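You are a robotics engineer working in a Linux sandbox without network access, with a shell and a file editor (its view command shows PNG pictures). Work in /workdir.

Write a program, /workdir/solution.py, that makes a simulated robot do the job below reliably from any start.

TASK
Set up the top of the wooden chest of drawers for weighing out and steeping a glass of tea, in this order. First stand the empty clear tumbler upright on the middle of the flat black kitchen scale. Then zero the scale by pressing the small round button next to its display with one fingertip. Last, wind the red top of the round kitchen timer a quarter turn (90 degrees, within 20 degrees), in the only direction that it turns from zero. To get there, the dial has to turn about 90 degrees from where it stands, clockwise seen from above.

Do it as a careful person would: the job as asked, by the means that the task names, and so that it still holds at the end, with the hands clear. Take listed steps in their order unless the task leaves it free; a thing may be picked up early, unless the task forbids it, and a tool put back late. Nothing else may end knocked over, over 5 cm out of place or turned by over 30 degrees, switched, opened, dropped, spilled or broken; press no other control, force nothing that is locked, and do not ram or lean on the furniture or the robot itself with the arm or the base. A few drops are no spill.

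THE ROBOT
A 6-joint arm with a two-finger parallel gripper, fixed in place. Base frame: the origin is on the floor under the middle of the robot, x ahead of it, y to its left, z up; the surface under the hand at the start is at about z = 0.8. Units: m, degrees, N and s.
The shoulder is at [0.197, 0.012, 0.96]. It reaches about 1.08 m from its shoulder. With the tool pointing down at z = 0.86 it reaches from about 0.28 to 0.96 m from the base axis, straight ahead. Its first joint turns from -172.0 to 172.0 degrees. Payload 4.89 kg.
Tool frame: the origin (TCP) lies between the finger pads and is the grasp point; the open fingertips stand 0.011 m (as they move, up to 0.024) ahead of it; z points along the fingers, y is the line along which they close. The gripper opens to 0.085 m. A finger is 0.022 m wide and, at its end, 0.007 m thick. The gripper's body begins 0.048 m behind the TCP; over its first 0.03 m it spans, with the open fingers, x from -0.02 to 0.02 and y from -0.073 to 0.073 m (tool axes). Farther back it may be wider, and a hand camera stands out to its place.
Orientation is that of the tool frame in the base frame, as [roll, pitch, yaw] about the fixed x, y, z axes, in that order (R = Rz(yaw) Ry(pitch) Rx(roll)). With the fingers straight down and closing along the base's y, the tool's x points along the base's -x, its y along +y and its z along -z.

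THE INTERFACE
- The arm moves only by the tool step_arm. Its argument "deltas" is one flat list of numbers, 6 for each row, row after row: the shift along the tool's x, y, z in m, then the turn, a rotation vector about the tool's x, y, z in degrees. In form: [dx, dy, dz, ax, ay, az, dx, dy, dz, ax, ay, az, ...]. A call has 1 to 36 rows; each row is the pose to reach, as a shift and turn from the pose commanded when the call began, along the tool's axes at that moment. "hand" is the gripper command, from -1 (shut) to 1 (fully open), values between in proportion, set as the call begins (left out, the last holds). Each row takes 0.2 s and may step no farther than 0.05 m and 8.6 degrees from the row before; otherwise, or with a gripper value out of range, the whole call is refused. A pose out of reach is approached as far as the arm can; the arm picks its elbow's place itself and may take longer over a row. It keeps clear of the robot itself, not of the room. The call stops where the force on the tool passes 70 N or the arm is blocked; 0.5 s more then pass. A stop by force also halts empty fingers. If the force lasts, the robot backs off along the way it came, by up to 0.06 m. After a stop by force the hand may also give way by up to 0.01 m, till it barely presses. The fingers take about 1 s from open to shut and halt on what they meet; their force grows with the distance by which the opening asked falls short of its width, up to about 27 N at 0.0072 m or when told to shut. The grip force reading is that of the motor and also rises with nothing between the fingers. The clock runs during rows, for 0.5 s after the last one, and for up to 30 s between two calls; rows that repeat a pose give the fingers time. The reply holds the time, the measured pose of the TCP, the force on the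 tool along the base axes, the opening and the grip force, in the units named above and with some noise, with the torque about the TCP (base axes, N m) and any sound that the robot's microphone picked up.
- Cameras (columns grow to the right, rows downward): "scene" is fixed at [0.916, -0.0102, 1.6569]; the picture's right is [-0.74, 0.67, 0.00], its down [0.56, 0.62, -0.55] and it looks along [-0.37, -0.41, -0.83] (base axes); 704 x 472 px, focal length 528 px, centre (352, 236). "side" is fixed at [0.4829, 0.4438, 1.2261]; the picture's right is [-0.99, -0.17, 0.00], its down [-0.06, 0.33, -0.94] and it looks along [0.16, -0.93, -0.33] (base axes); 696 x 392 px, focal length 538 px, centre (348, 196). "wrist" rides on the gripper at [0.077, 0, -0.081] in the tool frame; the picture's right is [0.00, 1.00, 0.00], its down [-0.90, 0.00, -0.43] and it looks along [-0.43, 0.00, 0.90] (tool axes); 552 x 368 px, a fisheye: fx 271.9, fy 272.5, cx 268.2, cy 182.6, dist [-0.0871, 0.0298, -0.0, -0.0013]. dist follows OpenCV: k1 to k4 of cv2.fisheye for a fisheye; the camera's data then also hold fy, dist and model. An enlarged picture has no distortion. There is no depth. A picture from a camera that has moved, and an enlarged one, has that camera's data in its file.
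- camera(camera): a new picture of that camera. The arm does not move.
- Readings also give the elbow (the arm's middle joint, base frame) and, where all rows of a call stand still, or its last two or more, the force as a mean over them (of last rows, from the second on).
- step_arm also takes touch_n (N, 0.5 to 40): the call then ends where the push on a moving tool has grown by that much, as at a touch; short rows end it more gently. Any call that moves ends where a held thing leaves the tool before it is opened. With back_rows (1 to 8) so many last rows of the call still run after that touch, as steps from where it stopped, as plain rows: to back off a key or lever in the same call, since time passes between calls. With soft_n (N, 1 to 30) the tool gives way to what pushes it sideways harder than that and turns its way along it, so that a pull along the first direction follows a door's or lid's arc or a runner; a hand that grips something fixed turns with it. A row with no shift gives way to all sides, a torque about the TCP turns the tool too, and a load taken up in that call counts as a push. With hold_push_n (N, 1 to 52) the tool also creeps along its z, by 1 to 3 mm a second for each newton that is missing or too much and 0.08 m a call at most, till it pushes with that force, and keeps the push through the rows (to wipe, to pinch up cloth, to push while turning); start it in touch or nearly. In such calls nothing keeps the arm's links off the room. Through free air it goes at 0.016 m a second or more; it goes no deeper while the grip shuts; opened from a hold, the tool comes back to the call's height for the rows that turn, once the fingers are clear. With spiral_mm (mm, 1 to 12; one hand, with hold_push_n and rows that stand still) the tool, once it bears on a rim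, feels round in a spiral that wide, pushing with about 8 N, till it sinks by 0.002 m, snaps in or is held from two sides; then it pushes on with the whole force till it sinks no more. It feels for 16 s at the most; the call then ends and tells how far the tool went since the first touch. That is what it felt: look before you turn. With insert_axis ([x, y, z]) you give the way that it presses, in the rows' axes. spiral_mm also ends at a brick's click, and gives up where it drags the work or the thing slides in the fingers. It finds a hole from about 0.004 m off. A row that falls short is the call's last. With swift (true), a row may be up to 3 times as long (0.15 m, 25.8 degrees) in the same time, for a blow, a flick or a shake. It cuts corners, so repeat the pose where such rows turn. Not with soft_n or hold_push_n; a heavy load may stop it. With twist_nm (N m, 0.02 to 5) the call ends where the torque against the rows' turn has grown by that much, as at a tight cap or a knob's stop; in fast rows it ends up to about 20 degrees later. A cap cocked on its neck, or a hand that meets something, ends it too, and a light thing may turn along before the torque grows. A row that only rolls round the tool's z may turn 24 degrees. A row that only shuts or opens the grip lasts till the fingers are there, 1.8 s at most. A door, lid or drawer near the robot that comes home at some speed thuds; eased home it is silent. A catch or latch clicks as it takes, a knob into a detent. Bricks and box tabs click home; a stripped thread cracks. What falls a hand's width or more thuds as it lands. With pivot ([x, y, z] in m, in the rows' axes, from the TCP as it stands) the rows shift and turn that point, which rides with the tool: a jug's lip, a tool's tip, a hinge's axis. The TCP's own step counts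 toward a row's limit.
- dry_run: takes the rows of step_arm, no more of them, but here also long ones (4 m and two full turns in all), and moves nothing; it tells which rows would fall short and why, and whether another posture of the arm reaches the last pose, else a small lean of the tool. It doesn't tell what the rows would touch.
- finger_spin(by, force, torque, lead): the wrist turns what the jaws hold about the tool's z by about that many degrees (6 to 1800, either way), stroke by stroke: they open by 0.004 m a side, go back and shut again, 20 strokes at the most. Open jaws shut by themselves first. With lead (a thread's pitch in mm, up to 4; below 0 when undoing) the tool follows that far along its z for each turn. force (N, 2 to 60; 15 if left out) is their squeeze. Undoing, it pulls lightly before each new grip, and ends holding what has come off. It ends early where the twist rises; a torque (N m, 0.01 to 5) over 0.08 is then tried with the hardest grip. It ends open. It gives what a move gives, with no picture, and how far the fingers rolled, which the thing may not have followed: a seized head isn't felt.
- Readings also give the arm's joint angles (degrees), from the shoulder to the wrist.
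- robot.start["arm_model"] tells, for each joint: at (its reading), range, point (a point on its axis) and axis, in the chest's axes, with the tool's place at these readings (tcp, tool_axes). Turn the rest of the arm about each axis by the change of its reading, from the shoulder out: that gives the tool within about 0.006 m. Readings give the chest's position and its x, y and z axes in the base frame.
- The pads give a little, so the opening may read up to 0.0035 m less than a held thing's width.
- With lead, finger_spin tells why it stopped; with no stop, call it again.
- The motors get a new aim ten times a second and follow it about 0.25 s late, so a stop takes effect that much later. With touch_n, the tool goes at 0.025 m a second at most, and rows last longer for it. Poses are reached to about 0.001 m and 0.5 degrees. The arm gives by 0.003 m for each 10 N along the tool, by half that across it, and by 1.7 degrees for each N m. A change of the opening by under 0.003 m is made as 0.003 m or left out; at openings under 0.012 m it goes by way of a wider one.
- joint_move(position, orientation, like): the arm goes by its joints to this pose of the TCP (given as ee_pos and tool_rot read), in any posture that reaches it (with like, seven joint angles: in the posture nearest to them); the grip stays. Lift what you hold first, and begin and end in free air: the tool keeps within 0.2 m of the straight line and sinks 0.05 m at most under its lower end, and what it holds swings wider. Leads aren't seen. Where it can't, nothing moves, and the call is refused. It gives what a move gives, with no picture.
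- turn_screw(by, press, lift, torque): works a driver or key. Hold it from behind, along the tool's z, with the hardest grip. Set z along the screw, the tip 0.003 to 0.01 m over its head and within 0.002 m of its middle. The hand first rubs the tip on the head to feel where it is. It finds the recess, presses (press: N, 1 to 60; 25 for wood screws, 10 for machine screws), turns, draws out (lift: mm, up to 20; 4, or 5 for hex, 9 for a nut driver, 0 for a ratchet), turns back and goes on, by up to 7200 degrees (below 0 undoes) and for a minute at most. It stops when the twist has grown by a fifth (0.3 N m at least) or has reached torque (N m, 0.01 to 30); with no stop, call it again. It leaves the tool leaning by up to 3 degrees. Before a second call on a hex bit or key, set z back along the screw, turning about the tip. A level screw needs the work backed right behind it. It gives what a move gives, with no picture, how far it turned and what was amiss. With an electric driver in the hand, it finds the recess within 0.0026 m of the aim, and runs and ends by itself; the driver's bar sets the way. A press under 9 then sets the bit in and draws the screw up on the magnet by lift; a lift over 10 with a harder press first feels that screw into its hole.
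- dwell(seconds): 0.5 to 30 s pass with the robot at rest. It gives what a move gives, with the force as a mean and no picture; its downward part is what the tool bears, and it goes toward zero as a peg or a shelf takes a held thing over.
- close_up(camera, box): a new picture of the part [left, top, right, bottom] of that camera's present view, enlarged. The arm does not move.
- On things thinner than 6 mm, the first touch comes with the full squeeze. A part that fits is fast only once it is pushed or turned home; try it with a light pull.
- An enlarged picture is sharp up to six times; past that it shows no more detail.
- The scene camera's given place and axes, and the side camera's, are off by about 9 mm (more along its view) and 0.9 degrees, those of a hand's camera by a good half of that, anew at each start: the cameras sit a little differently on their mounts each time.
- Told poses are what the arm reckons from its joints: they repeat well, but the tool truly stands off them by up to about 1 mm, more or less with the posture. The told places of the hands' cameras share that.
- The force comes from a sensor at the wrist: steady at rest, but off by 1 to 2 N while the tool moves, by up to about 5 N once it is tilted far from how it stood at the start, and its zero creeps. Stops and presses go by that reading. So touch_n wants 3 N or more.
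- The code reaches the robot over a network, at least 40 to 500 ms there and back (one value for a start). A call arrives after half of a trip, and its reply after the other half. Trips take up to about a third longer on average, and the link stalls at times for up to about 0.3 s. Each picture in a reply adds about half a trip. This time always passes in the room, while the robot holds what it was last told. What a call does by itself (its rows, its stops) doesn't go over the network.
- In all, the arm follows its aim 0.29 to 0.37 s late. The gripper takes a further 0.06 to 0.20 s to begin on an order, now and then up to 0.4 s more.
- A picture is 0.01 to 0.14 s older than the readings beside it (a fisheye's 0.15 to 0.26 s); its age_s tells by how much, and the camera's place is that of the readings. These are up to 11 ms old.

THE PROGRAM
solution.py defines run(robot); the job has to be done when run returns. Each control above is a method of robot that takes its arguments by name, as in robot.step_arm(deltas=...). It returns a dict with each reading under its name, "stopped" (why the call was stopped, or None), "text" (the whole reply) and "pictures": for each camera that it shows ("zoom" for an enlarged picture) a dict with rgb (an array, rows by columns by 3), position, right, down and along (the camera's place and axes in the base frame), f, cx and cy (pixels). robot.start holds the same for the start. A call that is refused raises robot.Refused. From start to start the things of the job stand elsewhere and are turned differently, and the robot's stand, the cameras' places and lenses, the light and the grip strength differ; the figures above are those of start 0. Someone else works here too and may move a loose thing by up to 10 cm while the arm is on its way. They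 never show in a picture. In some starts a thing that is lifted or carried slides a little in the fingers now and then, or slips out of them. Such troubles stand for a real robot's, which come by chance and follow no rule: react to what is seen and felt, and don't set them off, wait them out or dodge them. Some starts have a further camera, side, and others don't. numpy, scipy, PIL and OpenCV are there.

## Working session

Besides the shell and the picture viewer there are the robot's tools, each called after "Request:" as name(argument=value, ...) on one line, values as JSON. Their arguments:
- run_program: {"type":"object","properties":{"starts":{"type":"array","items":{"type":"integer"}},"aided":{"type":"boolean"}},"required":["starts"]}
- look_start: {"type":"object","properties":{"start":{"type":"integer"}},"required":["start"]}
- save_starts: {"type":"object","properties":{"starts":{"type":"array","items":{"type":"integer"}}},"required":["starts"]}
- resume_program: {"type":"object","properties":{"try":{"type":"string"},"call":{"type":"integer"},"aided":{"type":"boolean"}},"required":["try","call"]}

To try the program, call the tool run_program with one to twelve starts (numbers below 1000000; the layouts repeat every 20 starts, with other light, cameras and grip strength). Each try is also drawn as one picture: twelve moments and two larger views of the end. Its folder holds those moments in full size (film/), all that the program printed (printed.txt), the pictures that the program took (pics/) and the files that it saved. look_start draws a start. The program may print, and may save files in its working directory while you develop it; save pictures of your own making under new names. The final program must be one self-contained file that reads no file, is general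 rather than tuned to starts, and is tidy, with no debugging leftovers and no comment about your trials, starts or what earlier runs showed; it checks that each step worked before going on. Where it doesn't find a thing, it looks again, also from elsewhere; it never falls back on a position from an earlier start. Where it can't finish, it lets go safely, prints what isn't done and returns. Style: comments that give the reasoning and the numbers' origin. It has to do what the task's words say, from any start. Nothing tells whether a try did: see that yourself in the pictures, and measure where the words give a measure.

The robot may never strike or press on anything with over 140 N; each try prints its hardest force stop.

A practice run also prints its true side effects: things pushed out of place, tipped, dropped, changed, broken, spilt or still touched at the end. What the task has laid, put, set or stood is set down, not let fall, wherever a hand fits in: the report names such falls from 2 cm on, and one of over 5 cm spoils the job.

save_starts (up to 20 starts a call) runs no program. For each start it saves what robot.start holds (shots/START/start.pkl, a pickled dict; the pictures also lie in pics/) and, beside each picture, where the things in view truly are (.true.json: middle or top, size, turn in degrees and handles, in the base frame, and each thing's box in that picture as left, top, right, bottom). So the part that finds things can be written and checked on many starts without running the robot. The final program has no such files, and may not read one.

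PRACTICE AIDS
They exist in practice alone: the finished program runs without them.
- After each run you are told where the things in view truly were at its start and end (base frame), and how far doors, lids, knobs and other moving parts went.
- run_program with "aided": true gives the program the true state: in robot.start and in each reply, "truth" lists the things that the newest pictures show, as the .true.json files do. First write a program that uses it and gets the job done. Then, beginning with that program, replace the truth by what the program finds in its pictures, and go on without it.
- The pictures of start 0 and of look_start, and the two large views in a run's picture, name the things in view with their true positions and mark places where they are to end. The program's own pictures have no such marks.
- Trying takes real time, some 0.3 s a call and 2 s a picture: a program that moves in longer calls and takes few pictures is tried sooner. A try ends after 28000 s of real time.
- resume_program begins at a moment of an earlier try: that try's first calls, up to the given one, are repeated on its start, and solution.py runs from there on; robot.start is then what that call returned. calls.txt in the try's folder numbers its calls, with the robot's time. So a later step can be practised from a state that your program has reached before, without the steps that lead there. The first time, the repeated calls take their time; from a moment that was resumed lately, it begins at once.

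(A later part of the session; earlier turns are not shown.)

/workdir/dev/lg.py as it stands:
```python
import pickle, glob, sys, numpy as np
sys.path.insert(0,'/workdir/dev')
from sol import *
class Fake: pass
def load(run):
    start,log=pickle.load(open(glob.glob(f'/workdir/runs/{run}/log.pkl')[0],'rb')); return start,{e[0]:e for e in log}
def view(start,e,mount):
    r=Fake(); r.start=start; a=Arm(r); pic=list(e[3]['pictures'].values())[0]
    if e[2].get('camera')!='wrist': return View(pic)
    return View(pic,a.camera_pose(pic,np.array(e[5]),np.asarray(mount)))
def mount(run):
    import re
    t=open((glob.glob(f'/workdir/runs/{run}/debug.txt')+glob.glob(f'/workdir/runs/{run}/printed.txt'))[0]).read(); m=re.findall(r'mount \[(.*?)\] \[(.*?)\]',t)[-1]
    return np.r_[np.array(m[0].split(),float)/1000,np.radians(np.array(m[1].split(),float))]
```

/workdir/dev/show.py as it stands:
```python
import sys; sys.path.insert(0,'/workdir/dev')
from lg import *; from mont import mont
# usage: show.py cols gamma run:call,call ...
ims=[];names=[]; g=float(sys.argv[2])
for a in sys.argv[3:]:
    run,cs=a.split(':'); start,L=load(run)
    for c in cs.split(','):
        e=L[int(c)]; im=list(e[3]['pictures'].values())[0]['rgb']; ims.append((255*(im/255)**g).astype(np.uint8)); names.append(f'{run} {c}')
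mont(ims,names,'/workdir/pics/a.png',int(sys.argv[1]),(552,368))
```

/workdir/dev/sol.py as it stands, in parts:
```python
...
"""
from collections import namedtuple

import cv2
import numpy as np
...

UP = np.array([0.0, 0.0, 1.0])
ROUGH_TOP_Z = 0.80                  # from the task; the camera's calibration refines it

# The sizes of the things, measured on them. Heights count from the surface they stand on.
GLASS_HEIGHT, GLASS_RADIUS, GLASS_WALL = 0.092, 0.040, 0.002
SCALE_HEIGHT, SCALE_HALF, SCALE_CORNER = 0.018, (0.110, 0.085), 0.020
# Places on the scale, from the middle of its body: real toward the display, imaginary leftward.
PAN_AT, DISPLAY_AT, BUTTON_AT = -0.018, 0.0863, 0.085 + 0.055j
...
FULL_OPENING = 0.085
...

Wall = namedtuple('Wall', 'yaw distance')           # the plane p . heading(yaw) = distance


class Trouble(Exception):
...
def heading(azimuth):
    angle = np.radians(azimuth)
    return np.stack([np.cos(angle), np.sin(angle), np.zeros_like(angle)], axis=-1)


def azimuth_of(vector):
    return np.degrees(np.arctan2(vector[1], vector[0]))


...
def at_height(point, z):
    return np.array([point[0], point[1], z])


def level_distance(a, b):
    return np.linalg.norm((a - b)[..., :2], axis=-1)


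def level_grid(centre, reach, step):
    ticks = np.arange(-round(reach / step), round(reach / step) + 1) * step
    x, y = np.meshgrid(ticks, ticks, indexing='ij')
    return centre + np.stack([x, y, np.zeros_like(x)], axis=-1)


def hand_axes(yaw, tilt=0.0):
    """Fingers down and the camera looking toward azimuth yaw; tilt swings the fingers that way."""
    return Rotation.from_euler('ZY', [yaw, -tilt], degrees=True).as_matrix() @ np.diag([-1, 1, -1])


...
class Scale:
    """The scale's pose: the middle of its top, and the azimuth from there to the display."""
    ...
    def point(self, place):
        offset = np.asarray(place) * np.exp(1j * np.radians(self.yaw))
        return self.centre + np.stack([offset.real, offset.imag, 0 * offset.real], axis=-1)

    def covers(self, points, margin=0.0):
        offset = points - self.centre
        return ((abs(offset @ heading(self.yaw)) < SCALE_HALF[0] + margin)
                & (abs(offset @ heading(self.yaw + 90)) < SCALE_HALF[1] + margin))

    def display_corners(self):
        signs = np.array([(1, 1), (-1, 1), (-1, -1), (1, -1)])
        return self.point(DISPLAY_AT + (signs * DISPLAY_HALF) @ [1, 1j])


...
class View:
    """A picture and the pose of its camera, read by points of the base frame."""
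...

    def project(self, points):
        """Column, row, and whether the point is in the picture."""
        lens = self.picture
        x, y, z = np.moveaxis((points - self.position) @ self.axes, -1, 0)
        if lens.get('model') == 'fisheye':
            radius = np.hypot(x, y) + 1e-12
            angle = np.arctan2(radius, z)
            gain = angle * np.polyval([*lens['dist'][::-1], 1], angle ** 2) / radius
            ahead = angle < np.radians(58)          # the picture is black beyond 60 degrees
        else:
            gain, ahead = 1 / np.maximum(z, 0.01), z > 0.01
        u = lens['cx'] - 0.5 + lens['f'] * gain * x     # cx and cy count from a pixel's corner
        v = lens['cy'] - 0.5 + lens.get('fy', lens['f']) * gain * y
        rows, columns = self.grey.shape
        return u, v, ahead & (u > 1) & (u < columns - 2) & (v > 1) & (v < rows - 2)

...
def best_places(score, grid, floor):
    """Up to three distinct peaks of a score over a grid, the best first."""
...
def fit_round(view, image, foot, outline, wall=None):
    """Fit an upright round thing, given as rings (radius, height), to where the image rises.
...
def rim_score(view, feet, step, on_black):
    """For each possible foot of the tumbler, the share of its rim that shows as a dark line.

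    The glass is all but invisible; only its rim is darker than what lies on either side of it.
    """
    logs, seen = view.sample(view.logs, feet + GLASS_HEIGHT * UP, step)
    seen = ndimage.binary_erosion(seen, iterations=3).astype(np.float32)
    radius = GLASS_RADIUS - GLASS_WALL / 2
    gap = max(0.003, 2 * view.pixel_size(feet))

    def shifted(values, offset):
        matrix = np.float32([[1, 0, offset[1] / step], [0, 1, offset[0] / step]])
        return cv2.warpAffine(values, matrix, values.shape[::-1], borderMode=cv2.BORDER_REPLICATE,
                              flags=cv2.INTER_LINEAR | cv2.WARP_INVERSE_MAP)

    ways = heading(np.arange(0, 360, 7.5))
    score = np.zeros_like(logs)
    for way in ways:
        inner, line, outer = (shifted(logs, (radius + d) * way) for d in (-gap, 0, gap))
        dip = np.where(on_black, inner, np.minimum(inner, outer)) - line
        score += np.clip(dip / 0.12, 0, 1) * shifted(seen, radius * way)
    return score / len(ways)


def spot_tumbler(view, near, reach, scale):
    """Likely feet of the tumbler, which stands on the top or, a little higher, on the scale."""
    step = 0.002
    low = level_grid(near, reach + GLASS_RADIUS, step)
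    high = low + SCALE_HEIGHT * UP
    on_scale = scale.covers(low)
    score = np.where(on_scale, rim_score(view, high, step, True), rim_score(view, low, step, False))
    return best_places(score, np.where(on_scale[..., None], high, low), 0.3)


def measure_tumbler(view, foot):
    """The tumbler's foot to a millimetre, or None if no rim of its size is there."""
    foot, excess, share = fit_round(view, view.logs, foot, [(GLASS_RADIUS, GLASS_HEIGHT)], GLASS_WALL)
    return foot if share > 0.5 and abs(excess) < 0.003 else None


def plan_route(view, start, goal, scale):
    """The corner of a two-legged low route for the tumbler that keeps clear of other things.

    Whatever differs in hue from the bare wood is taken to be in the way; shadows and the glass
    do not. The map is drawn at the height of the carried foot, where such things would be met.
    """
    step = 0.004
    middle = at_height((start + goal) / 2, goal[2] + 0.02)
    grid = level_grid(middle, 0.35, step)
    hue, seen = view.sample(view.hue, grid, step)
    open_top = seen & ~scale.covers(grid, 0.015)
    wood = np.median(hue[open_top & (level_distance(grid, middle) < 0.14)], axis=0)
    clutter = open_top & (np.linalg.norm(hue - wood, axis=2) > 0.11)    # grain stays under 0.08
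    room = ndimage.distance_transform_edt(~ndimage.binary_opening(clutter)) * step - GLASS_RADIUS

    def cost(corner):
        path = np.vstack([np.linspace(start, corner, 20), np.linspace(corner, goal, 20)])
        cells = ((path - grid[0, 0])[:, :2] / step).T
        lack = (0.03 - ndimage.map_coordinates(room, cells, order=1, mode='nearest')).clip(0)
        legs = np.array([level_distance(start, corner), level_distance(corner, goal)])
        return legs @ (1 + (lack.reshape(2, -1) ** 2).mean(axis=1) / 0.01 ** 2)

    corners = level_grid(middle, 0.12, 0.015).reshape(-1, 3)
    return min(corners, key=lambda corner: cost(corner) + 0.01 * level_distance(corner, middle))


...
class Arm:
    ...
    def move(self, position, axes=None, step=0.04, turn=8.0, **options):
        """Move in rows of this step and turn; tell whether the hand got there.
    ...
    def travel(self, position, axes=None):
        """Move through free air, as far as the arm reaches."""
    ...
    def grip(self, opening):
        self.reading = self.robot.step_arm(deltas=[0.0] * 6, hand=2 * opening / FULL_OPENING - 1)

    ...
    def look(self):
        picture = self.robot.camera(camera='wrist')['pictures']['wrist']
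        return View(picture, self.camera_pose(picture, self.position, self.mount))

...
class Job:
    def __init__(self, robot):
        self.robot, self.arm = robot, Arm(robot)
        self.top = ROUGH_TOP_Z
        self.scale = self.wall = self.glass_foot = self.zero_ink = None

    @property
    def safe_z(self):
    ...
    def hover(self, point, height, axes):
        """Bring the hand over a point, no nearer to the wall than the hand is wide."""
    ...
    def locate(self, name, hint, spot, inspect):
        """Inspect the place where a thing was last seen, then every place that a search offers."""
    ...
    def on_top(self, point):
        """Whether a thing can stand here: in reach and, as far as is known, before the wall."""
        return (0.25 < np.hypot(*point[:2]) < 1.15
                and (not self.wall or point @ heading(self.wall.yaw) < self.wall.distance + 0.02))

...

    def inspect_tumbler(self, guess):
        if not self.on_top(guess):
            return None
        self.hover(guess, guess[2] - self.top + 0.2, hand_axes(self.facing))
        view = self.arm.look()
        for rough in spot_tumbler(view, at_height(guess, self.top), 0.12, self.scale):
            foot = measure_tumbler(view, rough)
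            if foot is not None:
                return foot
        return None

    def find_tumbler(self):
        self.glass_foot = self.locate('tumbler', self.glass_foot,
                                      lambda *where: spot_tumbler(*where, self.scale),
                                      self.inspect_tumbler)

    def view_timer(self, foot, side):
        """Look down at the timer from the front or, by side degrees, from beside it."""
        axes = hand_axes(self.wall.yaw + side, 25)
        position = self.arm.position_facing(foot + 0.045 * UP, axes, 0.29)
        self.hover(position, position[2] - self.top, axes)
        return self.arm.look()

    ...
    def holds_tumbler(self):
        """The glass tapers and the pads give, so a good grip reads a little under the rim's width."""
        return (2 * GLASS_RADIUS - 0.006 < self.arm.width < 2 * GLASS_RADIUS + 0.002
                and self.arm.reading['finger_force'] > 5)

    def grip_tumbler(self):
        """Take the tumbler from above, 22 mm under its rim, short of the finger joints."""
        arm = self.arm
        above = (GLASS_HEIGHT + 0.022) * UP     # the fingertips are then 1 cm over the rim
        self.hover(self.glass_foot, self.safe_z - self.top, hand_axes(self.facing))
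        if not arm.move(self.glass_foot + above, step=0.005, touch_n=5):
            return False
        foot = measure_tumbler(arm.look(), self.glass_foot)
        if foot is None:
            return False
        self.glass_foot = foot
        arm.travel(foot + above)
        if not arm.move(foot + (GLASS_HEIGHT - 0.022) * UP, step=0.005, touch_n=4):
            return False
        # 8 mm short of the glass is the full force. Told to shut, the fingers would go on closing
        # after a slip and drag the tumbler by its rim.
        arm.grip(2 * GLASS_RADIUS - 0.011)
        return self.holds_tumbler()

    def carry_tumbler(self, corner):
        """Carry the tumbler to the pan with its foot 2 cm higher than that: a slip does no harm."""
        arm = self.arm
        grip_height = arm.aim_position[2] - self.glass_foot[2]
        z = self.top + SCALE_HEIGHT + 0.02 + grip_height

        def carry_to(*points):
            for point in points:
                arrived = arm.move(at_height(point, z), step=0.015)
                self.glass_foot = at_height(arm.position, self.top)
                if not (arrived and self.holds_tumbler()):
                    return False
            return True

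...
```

```bash
cd /workdir && python3 - <<'EOF'
p='dev/sol.py'; s=open(p).read()
def rep(old,new):
    global s
    assert s.count(old)==1,(s.count(old),old)
    s=s.replace(old,new)
def between(a,b,new):
    global s
    i=s.index(a); j=s.index(b,i); s=s[:i]+new+s[j:]
rep('''UP = np.array([0.0, 0.0, 1.0])
''','''UPRIGHT = np.eye(3)
UP = UPRIGHT[2]
''')
rep('''GLASS_HEIGHT, GLASS_RADIUS, GLASS_WALL = 0.092, 0.040, 0.002
''','''GLASS_HEIGHT, GLASS_RADIUS, GLASS_WALL = 0.092, 0.040, 0.002
GLASS_GRIP = GLASS_HEIGHT - 0.022   # as deep as the fingers go before their joints meet the rim
''')
rep('''    def display_corners(self):''','''    def nearest_edge(self, point):
        """The nearest place on the top's rounded outline, and the way outward from there."""
        offset = complex(*(point - self.centre)[:2]) * np.exp(-1j * np.radians(self.yaw))
        core = np.subtract(SCALE_HALF, SCALE_CORNER)
        inner = self.point(complex(*np.clip([offset.real, offset.imag], -core, core)))
        outward = heading(azimuth_of(point - inner))
        return inner + SCALE_CORNER * outward, outward

    def display_corners(self):''')
rep('''    def project(self, points):''','''    def righted(self, lean, pivot):
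        """This view in a frame that is turned about the pivot till a leaning thing is upright."""
        return View(self.picture, (pivot + (self.position - pivot) @ lean, lean.T @ self.axes))

    def project(self, points):''')
rep('''    The glass is all but invisible; only its rim is darker than what lies on either side of it.
''','''    The glass is all but invisible; only its rim is darker than what lies on either side of it.
    On the black scale nothing is darker, and it is compared with the glass inside it alone.
''')
between("def spot_tumbler(view, near, reach, scale):","def plan_route",'''def spot_tumbler(view, near, reach, scale):
    """Likely feet of the tumbler, which stands on the top or, a little higher, on the scale."""
    step = 0.002
    low = level_grid(near, reach + GLASS_RADIUS, step)
    high = low + SCALE_HEIGHT * UP
    on_scale = scale.covers(low)
    score = np.where(on_scale, rim_score(view, high, step, True), rim_score(view, low, step, False))
    return best_places(score, np.where(on_scale[..., None], high, low), 0.3)


def spot_leaning_tumbler(view, near, scale):
    """Likely feet, each with its lean, of a tumbler that has slipped down on the scale's edge.

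    Its base then spans the 18 mm step and leans outward by 17 to 23 degrees.
    """
    edge, outward = scale.nearest_edge(near)
    lean = Rotation.from_rotvec(20 * np.cross(UP, outward), degrees=True).as_matrix()
    step = 0.002
    feet = level_grid(edge, 0.1, step)
    score = rim_score(view.righted(lean, edge), feet, step, False)
    spans = abs((feet - edge) @ outward - GLASS_RADIUS / 2) < GLASS_RADIUS / 2
    return [(edge + lean @ (foot - edge), lean) for foot in best_places(score * spans, feet, 0.3)]


def measure_tumbler(view, near, lean):
    """The tumbler's foot to a millimetre, or None if no rim of its size is there."""
    view = view.righted(lean, near)
    foot, excess, share = fit_round(view, view.logs, near, [(GLASS_RADIUS, GLASS_HEIGHT)], GLASS_WALL)
    return near + lean @ (foot - near) if share > 0.5 and abs(excess) < 0.003 else None


''')
rep('''    room = ndimage.distance_transform_edt(~ndimage.binary_opening(clutter)) * step - GLASS_RADIUS
''','''    button = level_distance(grid, scale.point(BUTTON_AT)) < step    # a slip there would press it
    room = ndimage.distance_transform_edt(~ndimage.binary_opening(clutter) & ~button) * step
    room -= GLASS_RADIUS
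''')
rep('''        self.scale = self.wall = self.glass_foot = self.zero_ink = None
''','''        self.scale = self.wall = self.glass_foot = self.zero_ink = None
        self.glass_lean = UPRIGHT
''')
between("        for rough in spot_tumbler(view, at_height(guess, self.top), 0.12, self.scale):","    def find_tumbler",'''        upright = spot_tumbler(view, at_height(guess, self.top), 0.12, self.scale)
        leaning = spot_leaning_tumbler(view, guess, self.scale)
        for rough, lean in [(foot, UPRIGHT) for foot in upright] + leaning:
            foot = measure_tumbler(view, rough, lean)
            if foot is not None:
                self.glass_lean = lean
                return foot
        return None

''')
between("    def grip_tumbler(self):","        def carry_to(*points):",'''    def grip_tumbler(self):
        """Take the tumbler from above, along its axis, after a last look from just over its rim."""
        arm, lean = self.arm, self.glass_lean
        above = (GLASS_HEIGHT + 0.022) * lean[:, 2]     # the fingertips are then 1 cm over the rim
        self.hover(self.glass_foot + above, self.safe_z - self.top, lean @ hand_axes(self.facing))
        if not arm.move(self.glass_foot + above, step=0.005, touch_n=5):
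            return False
        foot = measure_tumbler(arm.look(), self.glass_foot, lean)
        if foot is None:
            return False
        self.glass_foot = foot
        arm.travel(foot + above)
        if not arm.move(foot + GLASS_GRIP * lean[:, 2], step=0.005, touch_n=4):
            return False
        # 8 mm short of the glass is the full force. Told to shut, the fingers would go on closing
        # after a slip and drag the tumbler by its rim.
        arm.grip(2 * GLASS_RADIUS - 0.011)
        return self.holds_tumbler()

    def carry_tumbler(self, corner):
        """Carry the tumbler low, its foot 2 cm higher than the pan, so that a slip is a short fall."""
        arm, axes = self.arm, hand_axes(self.facing)
        z = self.top + SCALE_HEIGHT + 0.02 + GLASS_GRIP

''')
rep("arrived = arm.move(at_height(point, z), step=0.015)","arrived = arm.move(at_height(point, z), axes, step=0.015, turn=4)")
open(p,'w').write(s)
EOF
cat > dev/dropwrap.py <<'EOF'

# practice only: let the tumbler go over the scale's edge once, then carry on as usual
_carry = Job.carry_tumbler
def _dropping(self, corner):
    if getattr(self, 'dropped', False): return _carry(self, corner)
    self.dropped = True; arm = self.arm
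    place, yaw = CASES[int(round(self.robot.start['pictures']['scene']['position'][0] * 1e4)) % len(CASES)]
    z = self.top + SCALE_HEIGHT + 0.012 + GLASS_GRIP; p = self.scale.point(place)
    print('## drop at', place, yaw)
    arm.move(at_height(self.glass_foot, z + 0.03), step=0.02); arm.move(at_height(p, z + 0.03), hand_axes(self.facing + yaw), step=0.02); arm.move(at_height(p, z)); arm.grip(FULL_OPENING)
    self.glass_foot = at_height(arm.position, self.top) + np.array([0.008, -0.006, 0])
Job.carry_tumbler = _dropping
Job.zero_scale = Job.wind_timer = lambda self: None
CASES = [(-0.01 + 0.10j, 0), (0.01 + 0.11j, 0), (0.02 + 0.117j, 0), (0.108 + 0.097j, 0), (0.13 + 0.0j, 0)]
EOF
cat dev/sol.py dev/dropwrap.py dev/dbg.py > solution.py
```

```text
(no output)
```

Request:
run_program(starts=[34,35,32,33], aided=true)

```text
start 34: the program ran to its end; ended at 101 s after 55 calls; force stops 0; side effects: none; picture: runs/021_start34/film.png
truly, at the start (base frame, m): tumbler middle [0.441, -0.38, 0.846], turned -43.0 degrees; kitchen scale pan top [0.715, -0.248, 0.818], turned -135.0 degrees; kitchen scale tare button middle [0.603, -0.213, 0.819], slid to -0.0 (shut 0.0, open 0.002); dial middle [0.871, -0.331, 0.848], turned to 0.0 degrees (shut 0.0, open 355.0); kitchen scale middle [0.702, -0.235, 0.809], turned -135.0 degrees
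truly, at the end (base frame, m): tumbler middle [0.717, -0.248, 0.864], turned -45.0 degrees; kitchen scale pan top [0.715, -0.248, 0.818], turned -135.0 degrees; kitchen scale tare button middle [0.603, -0.213, 0.819], slid to -0.0 (shut 0.0, open 0.002); dial middle [0.871, -0.331, 0.848], turned to 0.0 degrees (shut 0.0, open 355.0); kitchen scale middle [0.702, -0.235, 0.809], turned -135.0 degrees; kitchen timer middle [0.871, -0.331, 0.817], turned 43.0 degrees; rubber stamp middle [0.688, -0.476, 0.839], turned -135.0 degrees; ink pad middle [0.589, -0.546, 0.808], turned -135.0 degrees
truly, parts that move: kitchen scale tare button slides from 0 (shut) to 2 (open) mm: -0 at the start, -0 to -0 on the way, -0 at the end; dial turns from 0 (shut) to 355 (open) degrees: 0 at the start, 0 to 0 on the way, 0 at the end; top chest drawer slides from 0 (shut) to 343 (open) mm: 0 at the start, 0 to 0 on the way, 0 at the end
## drop at (-0.01+0.1j) 0
      ## tumbler moved by [-0.002 -0.002 -0.012] to [ 0.638 -0.315  0.863] tilt 2
      ## tumbler moved by [-0.011 -0.012 -0.008] to [ 0.627 -0.327  0.855] tilt 20
      ## slid in hand by [0.006  0.0062 0.0021], now [ 0.0066  0.0071 -0.0229] tilt 20
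      ## slid in hand by [-0.006  -0.0062 -0.002 ], now [ 0.0006  0.0009 -0.0249] tilt 1
      ## slid in hand by [-0.0001 -0.0002  0.0006], now [ 0.0005  0.0007 -0.0243] tilt 1
      ## slid in hand by [-0.0006  0.0007  0.0002], now [-0.0001  0.0014 -0.0241] tilt 1
      ## slid in hand by [ 0.     -0.0002 -0.0003], now [-0.0001  0.0012 -0.0244] tilt 1
END {'tumbler': [[0.717, -0.248, 0.864], 0, -45.0], 'kitchen scale pan': [[0.715, -0.248, 0.818], -135.0], 'dial': [[0.871, -0.331, 0.848], 0.0], 'kitchen timer': [[0.871, -0.331, 0.817], 0, 43.0]}

start 35: the program ran to its end; ended at 85 s after 55 calls; force stops 0; side effects: none; picture: runs/021_start35/film.png
truly, at the start (base frame, m): tumbler middle [0.375, -0.456, 0.846], turned 44.0 degrees; kitchen scale pan top [0.633, -0.237, 0.818], turned -135.0 degrees; kitchen scale tare button middle [0.52, -0.202, 0.819], slid to -0.0 (shut 0.0, open 0.002); dial middle [0.808, -0.298, 0.848], turned to 0.0 degrees (shut 0.0, open 355.0); kitchen scale middle [0.62, -0.224, 0.809], turned -135.0 degrees
truly, at the end (base frame, m): tumbler middle [0.63, -0.238, 0.864], turned 44.0 degrees; kitchen scale pan top [0.633, -0.237, 0.818], turned -135.0 degrees; kitchen scale tare button middle [0.52, -0.202, 0.819], slid to -0.0 (shut 0.0, open 0.002); dial middle [0.808, -0.298, 0.848], turned to 0.0 degrees (shut 0.0, open 355.0); kitchen scale middle [0.62, -0.224, 0.809], turned -135.0 degrees; kitchen timer middle [0.808, -0.298, 0.817], turned 42.0 degrees; rubber stamp middle [0.606, -0.465, 0.839], turned -135.0 degrees; ink pad middle [0.507, -0.535, 0.808], turned -135.0 degrees
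truly, parts that move: kitchen scale tare button slides from 0 (shut) to 2 (open) mm: -0 at the start, -0 to -0 on the way, -0 at the end; dial turns from 0 (shut) to 355 (open) degrees: 0 at the start, 0 to 0 on the way, 0 at the end; top chest drawer slides from 0 (shut) to 343 (open) mm: 0 at the start, 0 to 0 on the way, 0 at the end; second chest drawer slides from 0 (shut) to 343 (open) mm: 0 at the start, 0 to 0 on the way, 0 at the end
## drop at (0.02+0.117j) 0
      ## tumbler moved by [ 0.     0.    -0.014] to [ 0.524 -0.292  0.862] tilt 4
      ## tumbler moved by [-0.006 -0.006 -0.008] to [ 0.518 -0.298  0.854] tilt 17
      ## slid in hand by [0.0019 0.0064 0.0019], now [ 0.0019  0.0066 -0.0218] tilt 18
      ## slid in hand by [-0.0054 -0.0057  0.0001], now [-0.0035  0.0009 -0.0217] tilt 2
      ## slid in hand by [ 0.0006 -0.0001 -0.0003], now [-0.0029  0.0008 -0.022 ] tilt 2
      ## slid in hand by [-0.0009 -0.0001 -0.0001], now [-0.0038  0.0007 -0.0221] tilt 2
      ## slid in hand by [ 0.0007 -0.0003 -0.0005], now [-0.0031  0.0004 -0.0226] tilt 2
      ## slid in hand by [-0.0004  0.0003  0.0003], now [-0.0035  0.0007 -0.0223] tilt 2
      ## tumbler moved by [-0.001 -0.001 -0.001] to [ 0.63  -0.238  0.864] tilt 0
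END {'tumbler': [[0.63, -0.238, 0.864], 0, 44.0], 'kitchen scale pan': [[0.633, -0.237, 0.818], -135.0], 'dial': [[0.808, -0.298, 0.848], 0.0], 'kitchen timer': [[0.808, -0.298, 0.817], 0, 42.0]}

start 32: the program ran to its end; ended at 117 s after 73 calls; force stops 0; side effects: none; picture: runs/021_start32/film.png
truly, at the start (base frame, m): tumbler middle [0.524, -0.223, 0.846], turned 36.0 degrees; kitchen scale pan top [0.694, -0.149, 0.818], turned -135.0 degrees; kitchen scale tare button middle [0.581, -0.114, 0.819], slid to -0.0 (shut 0.0, open 0.002); dial middle [0.808, -0.308, 0.848], turned to 0.0 degrees (shut 0.0, open 355.0); kitchen scale middle [0.681, -0.136, 0.809], turned -135.0 degrees; rubber stamp middle [0.667, -0.377, 0.839], turned -135.0 degrees; kitchen timer middle [0.808, -0.308, 0.817], turned 12.0 degrees
truly, at the end (base frame, m): tumbler middle [0.697, -0.149, 0.864], turned 32.0 degrees; kitchen scale tare button middle [0.581, -0.114, 0.819], slid to -0.0 (shut 0.0, open 0.002); dial middle [0.808, -0.308, 0.848], turned to 0.0 degrees (shut 0.0, open 355.0); kitchen scale middle [0.681, -0.136, 0.809], turned -135.0 degrees; kitchen timer middle [0.808, -0.308, 0.817], turned 12.0 degrees; rubber stamp middle [0.667, -0.377, 0.839], turned -135.0 degrees; ink pad middle [0.568, -0.447, 0.808], turned -135.0 degrees
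truly, parts that move: kitchen scale tare button slides from 0 (shut) to 2 (open) mm: -0 at the start, -0 to -0 on the way, -0 at the end; dial turns from 0 (shut) to 355 (open) degrees: 0 at the start, 0 to 0 on the way, 0 at the end; top chest drawer slides from 0 (shut) to 343 (open) mm: 0 at the start, 0 to 0 on the way, 0 at the end; second chest drawer slides from 0 (shut) to 343 (open) mm: 0 at the start, 0 to 0 on the way, 0 at the end
      ## tumbler moved by [-0.057 -0.022  0.   ] to [ 0.467 -0.245  0.846] tilt 0
## drop at (0.108+0.097j) 0
      ## tumbler moved by [-0.003  0.    -0.013] to [ 0.534 -0.129  0.863] tilt 3
      ## tumbler moved by [-0.012 -0.006 -0.008] to [ 0.522 -0.135  0.855] tilt 21
      ## slid in hand by [0.0088 0.0031 0.0025], now [ 0.0089  0.0025 -0.0229] tilt 20
      ## slid in hand by [-0.0086 -0.0013 -0.0023], now [ 0.0003  0.0012 -0.0252] tilt 4
      ## slid in hand by [0.     0.0002 0.    ], now [ 0.0003  0.0014 -0.0252] tilt 4
      ## slid in hand by [ 0.0009 -0.002  -0.0026], now [ 0.0012 -0.0006 -0.0278] tilt 2
      ## slid in hand by [0.001  0.     0.0001], now [ 0.0022 -0.0006 -0.0277] tilt 2
      ## slid in hand by [-0.0001 -0.0004 -0.0003], now [ 0.0021 -0.001  -0.028 ] tilt 1
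END {'tumbler': [[0.697, -0.149, 0.864], 0, 32.0], 'kitchen scale pan': [[0.694, -0.149, 0.818], -135.0], 'dial': [[0.808, -0.308, 0.848], 0.0], 'kitchen timer': [[0.808, -0.308, 0.817], 0, 12.0]}

start 33: the program ran to its end; ended at 87 s after 55 calls; force stops 0; side effects: none; picture: runs/021_start33/film.png
truly, at the start (base frame, m): tumbler middle [0.489, -0.301, 0.846], turned 141.0 degrees; kitchen scale pan top [0.559, -0.163, 0.818], turned -135.0 degrees; kitchen scale tare button middle [0.446, -0.128, 0.819], slid to -0.0 (shut 0.0, open 0.002); dial middle [0.617, -0.409, 0.848], turned to 0.0 degrees (shut 0.0, open 355.0); kitchen scale middle [0.546, -0.15, 0.809], turned -135.0 degrees
truly, at the end (base frame, m): tumbler middle [0.558, -0.162, 0.864], turned 131.0 degrees; kitchen scale pan top [0.559, -0.163, 0.818], turned -135.0 degrees; kitchen scale tare button middle [0.446, -0.128, 0.819], slid to -0.0 (shut 0.0, open 0.002); dial middle [0.617, -0.409, 0.848], turned to 0.0 degrees (shut 0.0, open 355.0); kitchen scale middle [0.546, -0.15, 0.809], turned -135.0 degrees; rubber stamp middle [0.532, -0.39, 0.839], turned -135.0 degrees; kitchen timer middle [0.617, -0.409, 0.817], turned 79.0 degrees; ink pad middle [0.433, -0.461, 0.808], turned -135.0 degrees
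truly, parts that move: kitchen scale tare button slides from 0 (shut) to 2 (open) mm: -0 at the start, -0 to -0 on the way, -0 at the end; dial turns from 0 (shut) to 355 (open) degrees: 0 at the start, 0 to 0 on the way, 0 at the end; top chest drawer slides from 0 (shut) to 343 (open) mm: 0 at the start, 0 to 0 on the way, 0 at the end
## drop at (0.13+0j) 0
      ## tumbler moved by [-0.021  0.121 -0.042] to [ 0.467 -0.18   0.864] tilt 0
END {'tumbler': [[0.558, -0.162, 0.864], 0, 131.0], 'kitchen scale pan': [[0.559, -0.163, 0.818], -135.0], 'dial': [[0.617, -0.409, 0.848], 0.0], 'kitchen timer': [[0.617, -0.409, 0.817], 0, 79.0]}
```

```bash
cd /workdir && for s in 34 35 32 33; do echo == $s; sed -n '/## drop/,/Done: stand/p' runs/021_start$s/debug.txt | grep -v "slid in" | cut -c1-150; done; python3 dev/show.py 3 0.7 021_start34:33,38 021_start35:33,38 021_start32:51,56
```

```text
== 34
## drop at (-0.01+0.1j) 0
      ## tumbler moved by [-0.002 -0.002 -0.012] to [ 0.638 -0.315  0.863] tilt 2
[31] t=59 carry_tumbler: w 0.0852 at [0.6393, -0.3141, 0.9003]
      ## tumbler moved by [-0.011 -0.012 -0.008] to [ 0.627 -0.327  0.855] tilt 20
  [35] fit_round: err fwd 75.8 lat 52.9 excess 0.9 share 0.17
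  [35] fit_round: err fwd 18.5 lat 172.5 excess 1.3 share 0.17
  [35] fit_round: err fwd 1.6 lat -9.1 excess 2.3 share 0.42
  [35] fit_round: err fwd 0.6 lat 15.4 excess -0.2 share 0.80
  [37] measure_scale: err fwd 0.6 lat -0.7 yaw -224.6
  [37] plan_route: start [ 0.6382 -0.3166] corner [ 0.6766 -0.2828] goal [ 0.7149 -0.2489]
  [40] fit_round: err fwd 0.5 lat 15.1 excess -0.2 share 0.80
[43] t=79 grip_tumbler: True w 0.0772 grip 22.0 z 0.8779
  [47] measure_scale: err fwd 1.3 lat -0.2 yaw -224.6
[48] t=89 carry_tumbler: w 0.0772 at [0.7161, -0.2492, 0.9084]
    [49] t=93 [0.7166, -0.2492, 0.889] w 0.0772 F [0.2, -0.1, -1.3] ['stopped in row 17: the force on the tool changed by as much as was asked; the co
  [53] fit_round: err fwd 0.2 lat -0.8 excess -0.5 share 0.84
  [55] measure_scale: err fwd 1.1 lat -0.0 yaw -224.7
  [55] same_reading: -0.04
Done: stand the tumbler on the scale.
== 35
## drop at (0.02+0.117j) 0
      ## tumbler moved by [ 0.     0.    -0.014] to [ 0.524 -0.292  0.862] tilt 4
[31] t=50 carry_tumbler: w 0.0851 at [0.524, -0.2924, 0.8998]
      ## tumbler moved by [-0.006 -0.006 -0.008] to [ 0.518 -0.298  0.854] tilt 17
  [35] fit_round: err fwd 0.4 lat -7.7 excess 2.1 share 0.43
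  [35] fit_round: err fwd 36.8 lat 177.1 excess 0.4 share 0.16
  [35] fit_round: err fwd 95.9 lat 51.0 excess -1.1 share 0.11
  [35] fit_round: err fwd -0.2 lat 17.5 excess 0.8 share 0.58
  [37] measure_scale: err fwd 0.1 lat 1.0 yaw -224.9
  [37] plan_route: start [ 0.5303 -0.2855] corner [ 0.582  -0.2609] goal [ 0.6338 -0.2364]
  [40] fit_round: err fwd 1.3 lat 17.9 excess 0.6 share 0.69
[43] t=67 grip_tumbler: True w 0.0792 grip 25.3 z 0.8758
  [47] measure_scale: err fwd 0.4 lat 0.8 yaw -224.8
[48] t=75 carry_tumbler: w 0.0792 at [0.6341, -0.2374, 0.9076]
    [49] t=79 [0.6345, -0.2377, 0.8873] w 0.0792 F [-0.1, -0.2, -2.0] ['stopped in row 17: the force on the tool changed by as much as was asked; the 
      ## tumbler moved by [-0.001 -0.001 -0.001] to [ 0.63  -0.238  0.864] tilt 0
  [53] fit_round: err fwd 0.1 lat 0.9 excess -0.2 share 0.76
  [55] measure_scale: err fwd 0.1 lat 0.2 yaw -225.3
  [55] same_reading: -0.05
Done: stand the tumbler on the scale.
== 32
## drop at (0.108+0.097j) 0
      ## tumbler moved by [-0.003  0.    -0.013] to [ 0.534 -0.129  0.863] tilt 3
[40] t=64 carry_tumbler: w 0.085 at [0.5368, -0.1284, 0.9015]
      ## tumbler moved by [-0.012 -0.006 -0.008] to [ 0.522 -0.135  0.855] tilt 21
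  [44] fit_round: err fwd 50.9 lat 169.1 excess -0.7 share 0.23
  [44] fit_round: err fwd -3.3 lat -9.0 excess 2.1 share 0.37
  [44] fit_round: err fwd 145.8 lat 73.9 excess 1.2 share 0.22
  [44] fit_round: err fwd 2.3 lat 15.6 excess -0.4 share 0.72
  [46] measure_scale: err fwd 0.5 lat 0.2 yaw -225.0
  [46] plan_route: start [ 0.5346 -0.1256] corner [ 0.5396 -0.1974] goal [ 0.6945 -0.1492]
  [49] fit_round: err fwd 0.5 lat 14.0 excess -0.4 share 0.47
[49] t=77 grip_tumbler: False w 0.085 grip 0.0 z 0.92
  [53] fit_round: err fwd -3.5 lat -8.5 excess 2.5 share 0.40
  [53] fit_round: err fwd 42.5 lat 169.6 excess 0.7 share 0.18
  [53] fit_round: err fwd 10.8 lat 11.7 excess -1.2 share 0.89
  [55] measure_scale: err fwd 0.4 lat 0.3 yaw -225.0
  [55] plan_route: start [ 0.5378 -0.1344] corner [ 0.5412 -0.2017] goal [ 0.6945 -0.1491]
  [58] fit_round: err fwd 9.8 lat 10.5 excess -1.5 share 0.57
[61] t=96 grip_tumbler: True w 0.078 grip 26.4 z 0.8779
  [65] measure_scale: err fwd 0.2 lat 0.7 yaw -224.9
[66] t=106 carry_tumbler: w 0.0772 at [0.6948, -0.1484, 0.9087]
    [67] t=109 [0.6949, -0.148, 0.893] w 0.0772 F [-0.6, 0.1, -2.6] ['stopped in row 14: the force on the tool changed by as much as was asked; the co
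  [71] fit_round: err fwd -0.9 lat 0.4 excess -0.3 share 0.90
  [73] measure_scale: err fwd 0.3 lat 0.0 yaw -225.1
  [73] same_reading: 0.00
Done: stand the tumbler on the scale.
== 33
## drop at (0.13+0j) 0
      ## tumbler moved by [-0.021  0.121 -0.042] to [ 0.467 -0.18   0.864] tilt 0
    [29] t=49 [0.4643, -0.1194, 0.9309] w 0.0691 F [0.2, -0.7, -0.6] ['stopped in row 10: the held thing left the tool; the commanded pose is now the 
[31] t=52 carry_tumbler: w 0.0851 at [0.4564, -0.0564, 0.9012]
  [35] fit_round: err fwd -1.2 lat -0.9 excess 0.3 share 0.54
  [37] measure_scale: err fwd -0.1 lat 0.3 yaw -225.5
  [37] plan_route: start [ 0.4655 -0.1797] corner [ 0.4823 -0.1862] goal [ 0.5591 -0.1627]
  [40] fit_round: err fwd -0.4 lat 0.5 excess 0.2 share 0.83
[43] t=69 grip_tumbler: True w 0.0781 grip 19.8 z 0.8889
  [47] measure_scale: err fwd -1.0 lat 0.3 yaw -225.7
[48] t=76 carry_tumbler: w 0.0781 at [0.558, -0.1624, 0.9088]
    [49] t=80 [0.5584, -0.1623, 0.8889] w 0.0781 F [0.1, -0.5, -1.8] ['stopped in row 17: the force on the tool changed by as much as was asked; the c
  [53] fit_round: err fwd -0.4 lat 0.2 excess -0.3 share 0.78
  [55] measure_scale: err fwd -0.7 lat -0.7 yaw -225.7
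  [55] same_reading: -0.00
Done: stand the tumbler on the scale.Traceback (most recent call last):
  File "/workdir/dev/show.py", line 8, in <module>
    e=L[int(c)]; im=list(e[3]['pictures'].values())[0]['rgb']; ims.append((255*(im/255)**g).astype(np.uint8)); names.append(f'{run} {c}')
                    ~~~~~~~~~~~~~~~~~~~~~~~~~~~~~~~^^^
IndexError: list index out of range
```

```bash
cd /workdir && python3 - <<'EOF'
import re
p='dev/sol.py'; s=open(p).read()
def rep(old,new,n=1):
    global s
    assert s.count(old)==n,(s.count(old),old)
    s=s.replace(old,new)
def between(a,b,new):
    global s
    i=s.index(a); j=s.index(b,i); s=s[:i]+new+s[j:]
rep('''Wall = namedtuple('Wall', 'yaw distance')           # the plane p . heading(yaw) = distance
''','''Wall = namedtuple('Wall', 'yaw distance')           # the plane p . heading(yaw) = distance
Glass = namedtuple('Glass', 'foot lean', defaults=[UPRIGHT])    # the middle of its base, its axes
''')
between("    def nearest_edge(self, point):","    def display_corners",'''    def edge_facing(self, azimuth, near):
        """The place where the top's rounded outline faces that way; on a side, the nearest."""
        way = heading(azimuth - self.yaw)[:2]
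        offset = (near - self.centre) @ heading(self.yaw + np.array([0, 90])).T
        core = np.subtract(SCALE_HALF, SCALE_CORNER)
        return self.point((np.clip(offset + way, -core, core) + SCALE_CORNER * way) @ [1, 1j])

''')
between("def spot_tumbler(view, near, reach, scale):","def plan_route",'''def spot_tumbler(view, near, reach, scale):
    """Likely poses of the tumbler standing on the top or, a little higher, on the scale."""
    step = 0.002
    low = level_grid(near, reach + GLASS_RADIUS, step)
    high = low + SCALE_HEIGHT * UP
    on_scale = scale.covers(low)
    score = np.where(on_scale, rim_score(view, high, step, True), rim_score(view, low, step, False))
    return [Glass(foot) for foot in best_places(score, np.where(on_scale[..., None], high, low), 0.3)]


def spot_leaning_tumbler(view, near, scale):
    """Likely poses of a tumbler that has slipped down on the scale's edge near this point.

    Its base then spans the 18 mm step and leans outward by 17 to 23 degrees.
    """
    step, poses = 0.002, []
    for azimuth in scale.yaw + np.arange(0, 360, 15):
        edge, outward = scale.edge_facing(azimuth, near), heading(azimuth)
        if level_distance(edge, near) < 0.08:
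            lean = Rotation.from_rotvec(20 * np.cross(UP, outward), degrees=True).as_matrix()
            feet = level_grid(edge, 0.1, step)
            spans = abs((feet - edge) @ outward - GLASS_RADIUS / 2) < GLASS_RADIUS / 2
            score = rim_score(view.righted(lean, edge), feet, step, False) * spans
            poses += [Glass(edge + lean @ (foot - edge), lean) for foot in best_places(score, feet, 0.3)]
    return poses


def measure_tumbler(view, poses):
    """Of these rough poses the one that shows the tumbler's rim best, to a millimetre, or None."""
    best, found = 0.45, None        # the rim shows along over half its length, wood grain a third
    for near, lean in poses:
        foot, excess, share = fit_round(view.righted(lean, near), view.logs, near,
                                        [(GLASS_RADIUS, GLASS_HEIGHT)], GLASS_WALL)
        if share > best and abs(excess) < 0.003:
            best, found = share, Glass(near + lean @ (foot - near), lean)
    return found


''')
rep('''        self.scale = self.wall = self.glass_foot = self.zero_ink = None
        self.glass_lean = UPRIGHT
''','''        self.scale = self.wall = self.glass = self.zero_ink = None
''')
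between("    def inspect_tumbler(self, guess):","    def view_timer",'''    def inspect_tumbler(self, guess):
        if not self.on_top(guess.foot):
            return None
        self.hover(guess.foot, guess.foot[2] - self.top + 0.2, hand_axes(self.facing))
        view, near = self.arm.look(), at_height(guess.foot, self.top)
        return measure_tumbler(view, spot_tumbler(view, near, 0.12, self.scale)
                               + spot_leaning_tumbler(view, near, self.scale))

    def find_tumbler(self):
        self.glass = self.locate('tumbler', self.glass, partial(spot_tumbler, scale=self.scale),
                                 self.inspect_tumbler)

''')
rep("from collections import namedtuple\n","from collections import namedtuple\nfrom functools import partial\n")
between("        arm, lean = self.arm, self.glass_lean","        # 8 mm short",'''        arm, lean = self.arm, self.glass.lean
        above = (GLASS_HEIGHT + 0.022) * lean[:, 2]     # the fingertips are then 1 cm over the rim
        self.hover(self.glass.foot + above, self.safe_z - self.top, lean @ hand_axes(self.facing))
        if not arm.move(self.glass.foot + above, step=0.005, touch_n=5):
            return False
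        glass = measure_tumbler(arm.look(), [self.glass])
        if glass is None:
            return False
        self.glass = glass
        arm.travel(glass.foot + above)
        if not arm.move(glass.foot + GLASS_GRIP * lean[:, 2], step=0.005, touch_n=4):
            return False
''')
rep("self.glass_foot = at_height(arm.position, self.top)","self.glass = Glass(at_height(arm.position, self.top))")
s=s.replace("self.glass_foot","self.glass.foot")
open(p,'w').write(s)
p='dev/dropwrap.py'; s=open(p).read()
s=s.replace("self.glass_foot = at_height(arm.position, self.top) + np.array([0.008, -0.006, 0])","self.glass = Glass(at_height(arm.position, self.top) + 0.045 * heading(azimuth_of(self.scale.point(PAN_AT) - p)))").replace("self.glass_foot","self.glass.foot")
open(p,'w').write(s)
EOF
grep -n "glass_foot\|glass_lean" dev/sol.py; cat > dev/t18.py <<'EOF'
import sys,re,time; sys.path.insert(0,'/workdir/dev')
from lg import *; import sol
fr=sol.fit_round; log=[]
def f2(*a):
    r=fr(*a); log.append(r); return r
sol.fit_round=f2
for run,c in [('021_start34',35),('021_start35',35),('021_start32',44),('021_start32',53),('021_start33',35),('021_start33',53),('017_start33',19),('017_start38',19)]:
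    start,L=load(run); v=view(start,L[c],mount(run)); th=L[c][4]; g=np.array(th['tumbler']['centre']); pan=np.array(th['kitchen scale pan']['top']); S=Scale(pan+0.018*heading(135.),135.)
    for d in (0,0.05):
        near=at_height(g,0.8)+d*heading(azimuth_of(pan-g)); log.clear(); t0=time.time()
        a=spot_tumbler(v,near,0.12,S); b=spot_leaning_tumbler(v,near,S); r=measure_tumbler(v,a+b)
        print(run,c,d,'tilt',th['tumbler']['tilt'],'upright',[round(float(x[2]),2) for x in log[:len(a)]],'lean',sorted([round(float(x[2]),2) for x in log[len(a):]])[::-1][:4],len(b),'->',r and ((r.foot+0.046*r.lean[:,2]-g)*1000).round(1),r and r.lean[:,2].round(2),'%.1fs'%(time.time()-t0))
EOF
python3 dev/t18.py
```

```text
83:def hand_clearance(position, axes, wall, glass_foot):
86:    beside = level_distance(corners, glass_foot) - GLASS_RADIUS
87:    above = corners[:, 2] - glass_foot[2] - GLASS_HEIGHT
021_start34 35 0 tilt 20 upright [0.14, 0.16, 0.29] lean [0.76] 1 -> [ 0.2 -1.  -0.3] [-0.24 -0.24  0.94] 0.1s
021_start34 35 0.05 tilt 20 upright [0.23, 0.17, 0.38] lean [0.79] 1 -> [ 0.3 -0.9 -0.2] [-0.24 -0.24  0.94] 0.1s
021_start35 35 0 tilt 17 upright [0.46, 0.14, 0.11] lean [0.62] 1 -> [ 1.1  1.7 -0.7] [-0.24 -0.24  0.94] 0.1s
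021_start35 35 0.05 tilt 17 upright [0.42, 0.16, 0.1] lean [0.63] 1 -> [ 1.   1.7 -0.7] [-0.24 -0.24  0.94] 0.1s
021_start32 44 0 tilt 21 upright [0.23, 0.34] lean [0.98, 0.79, 0.47, 0.44] 5 -> [ 0.5 -2.1  0.2] [-0.33 -0.09  0.94] 0.3s
021_start32 44 0.05 tilt 21 upright [0.23, 0.38, 0.22] lean [0.98, 0.79, 0.44, 0.43] 5 -> [ 0.5 -2.1  0.2] [-0.33 -0.09  0.94] 0.3s
021_start32 53 0 tilt 21 upright [0.19, 0.31] lean [1.0, 0.54, 0.53, 0.47] 5 -> [ 0.3 -1.8  0.2] [-0.33 -0.09  0.94] 0.3s
021_start32 53 0.05 tilt 21 upright [0.18, 0.27, 0.21] lean [1.0, 0.54, 0.53, 0.47] 5 -> [ 0.3 -1.8  0.2] [-0.33 -0.09  0.94] 0.3s
021_start33 35 0 tilt 0 upright [0.57, 0.09, 0.1] lean [] 0 -> [-1.2 -0.5  0. ] [0. 0. 1.] 0.2s
021_start33 35 0.05 tilt 0 upright [0.62, 0.14, 0.17] lean [] 0 -> [-1.3 -0.6  0. ] [0. 0. 1.] 0.1s
021_start33 53 0 tilt 0 upright [0.91, 0.18, 0.1] lean [] 0 -> [0.2 0.2 0. ] [0. 0. 1.] 0.1s
021_start33 53 0.05 tilt 0 upright [0.87, 0.14, 0.11] lean [] 0 -> [0.2 0.2 0. ] [0. 0. 1.] 0.1s
017_start33 19 0 tilt 0 upright [0.94, 0.18, 0.09] lean [0.42, 0.33, 0.32] 3 -> [-0.6  1.3  0. ] [0. 0. 1.] 0.2s
017_start33 19 0.05 tilt 0 upright [0.84, 0.16, 0.1] lean [0.42, 0.33, 0.32] 3 -> [-0.6  1.1  0. ] [0. 0. 1.] 0.2s
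017_start38 19 0 tilt 0 upright [0.98, 0.16, 0.21] lean [] 0 -> [-1.   0.2  0. ] [0. 0. 1.] 0.1s
017_start38 19 0.05 tilt 0 upright [0.96, 0.19, 0.2] lean [] 0 -> [-1.   0.1  0. ] [0. 0. 1.] 0.1s
```

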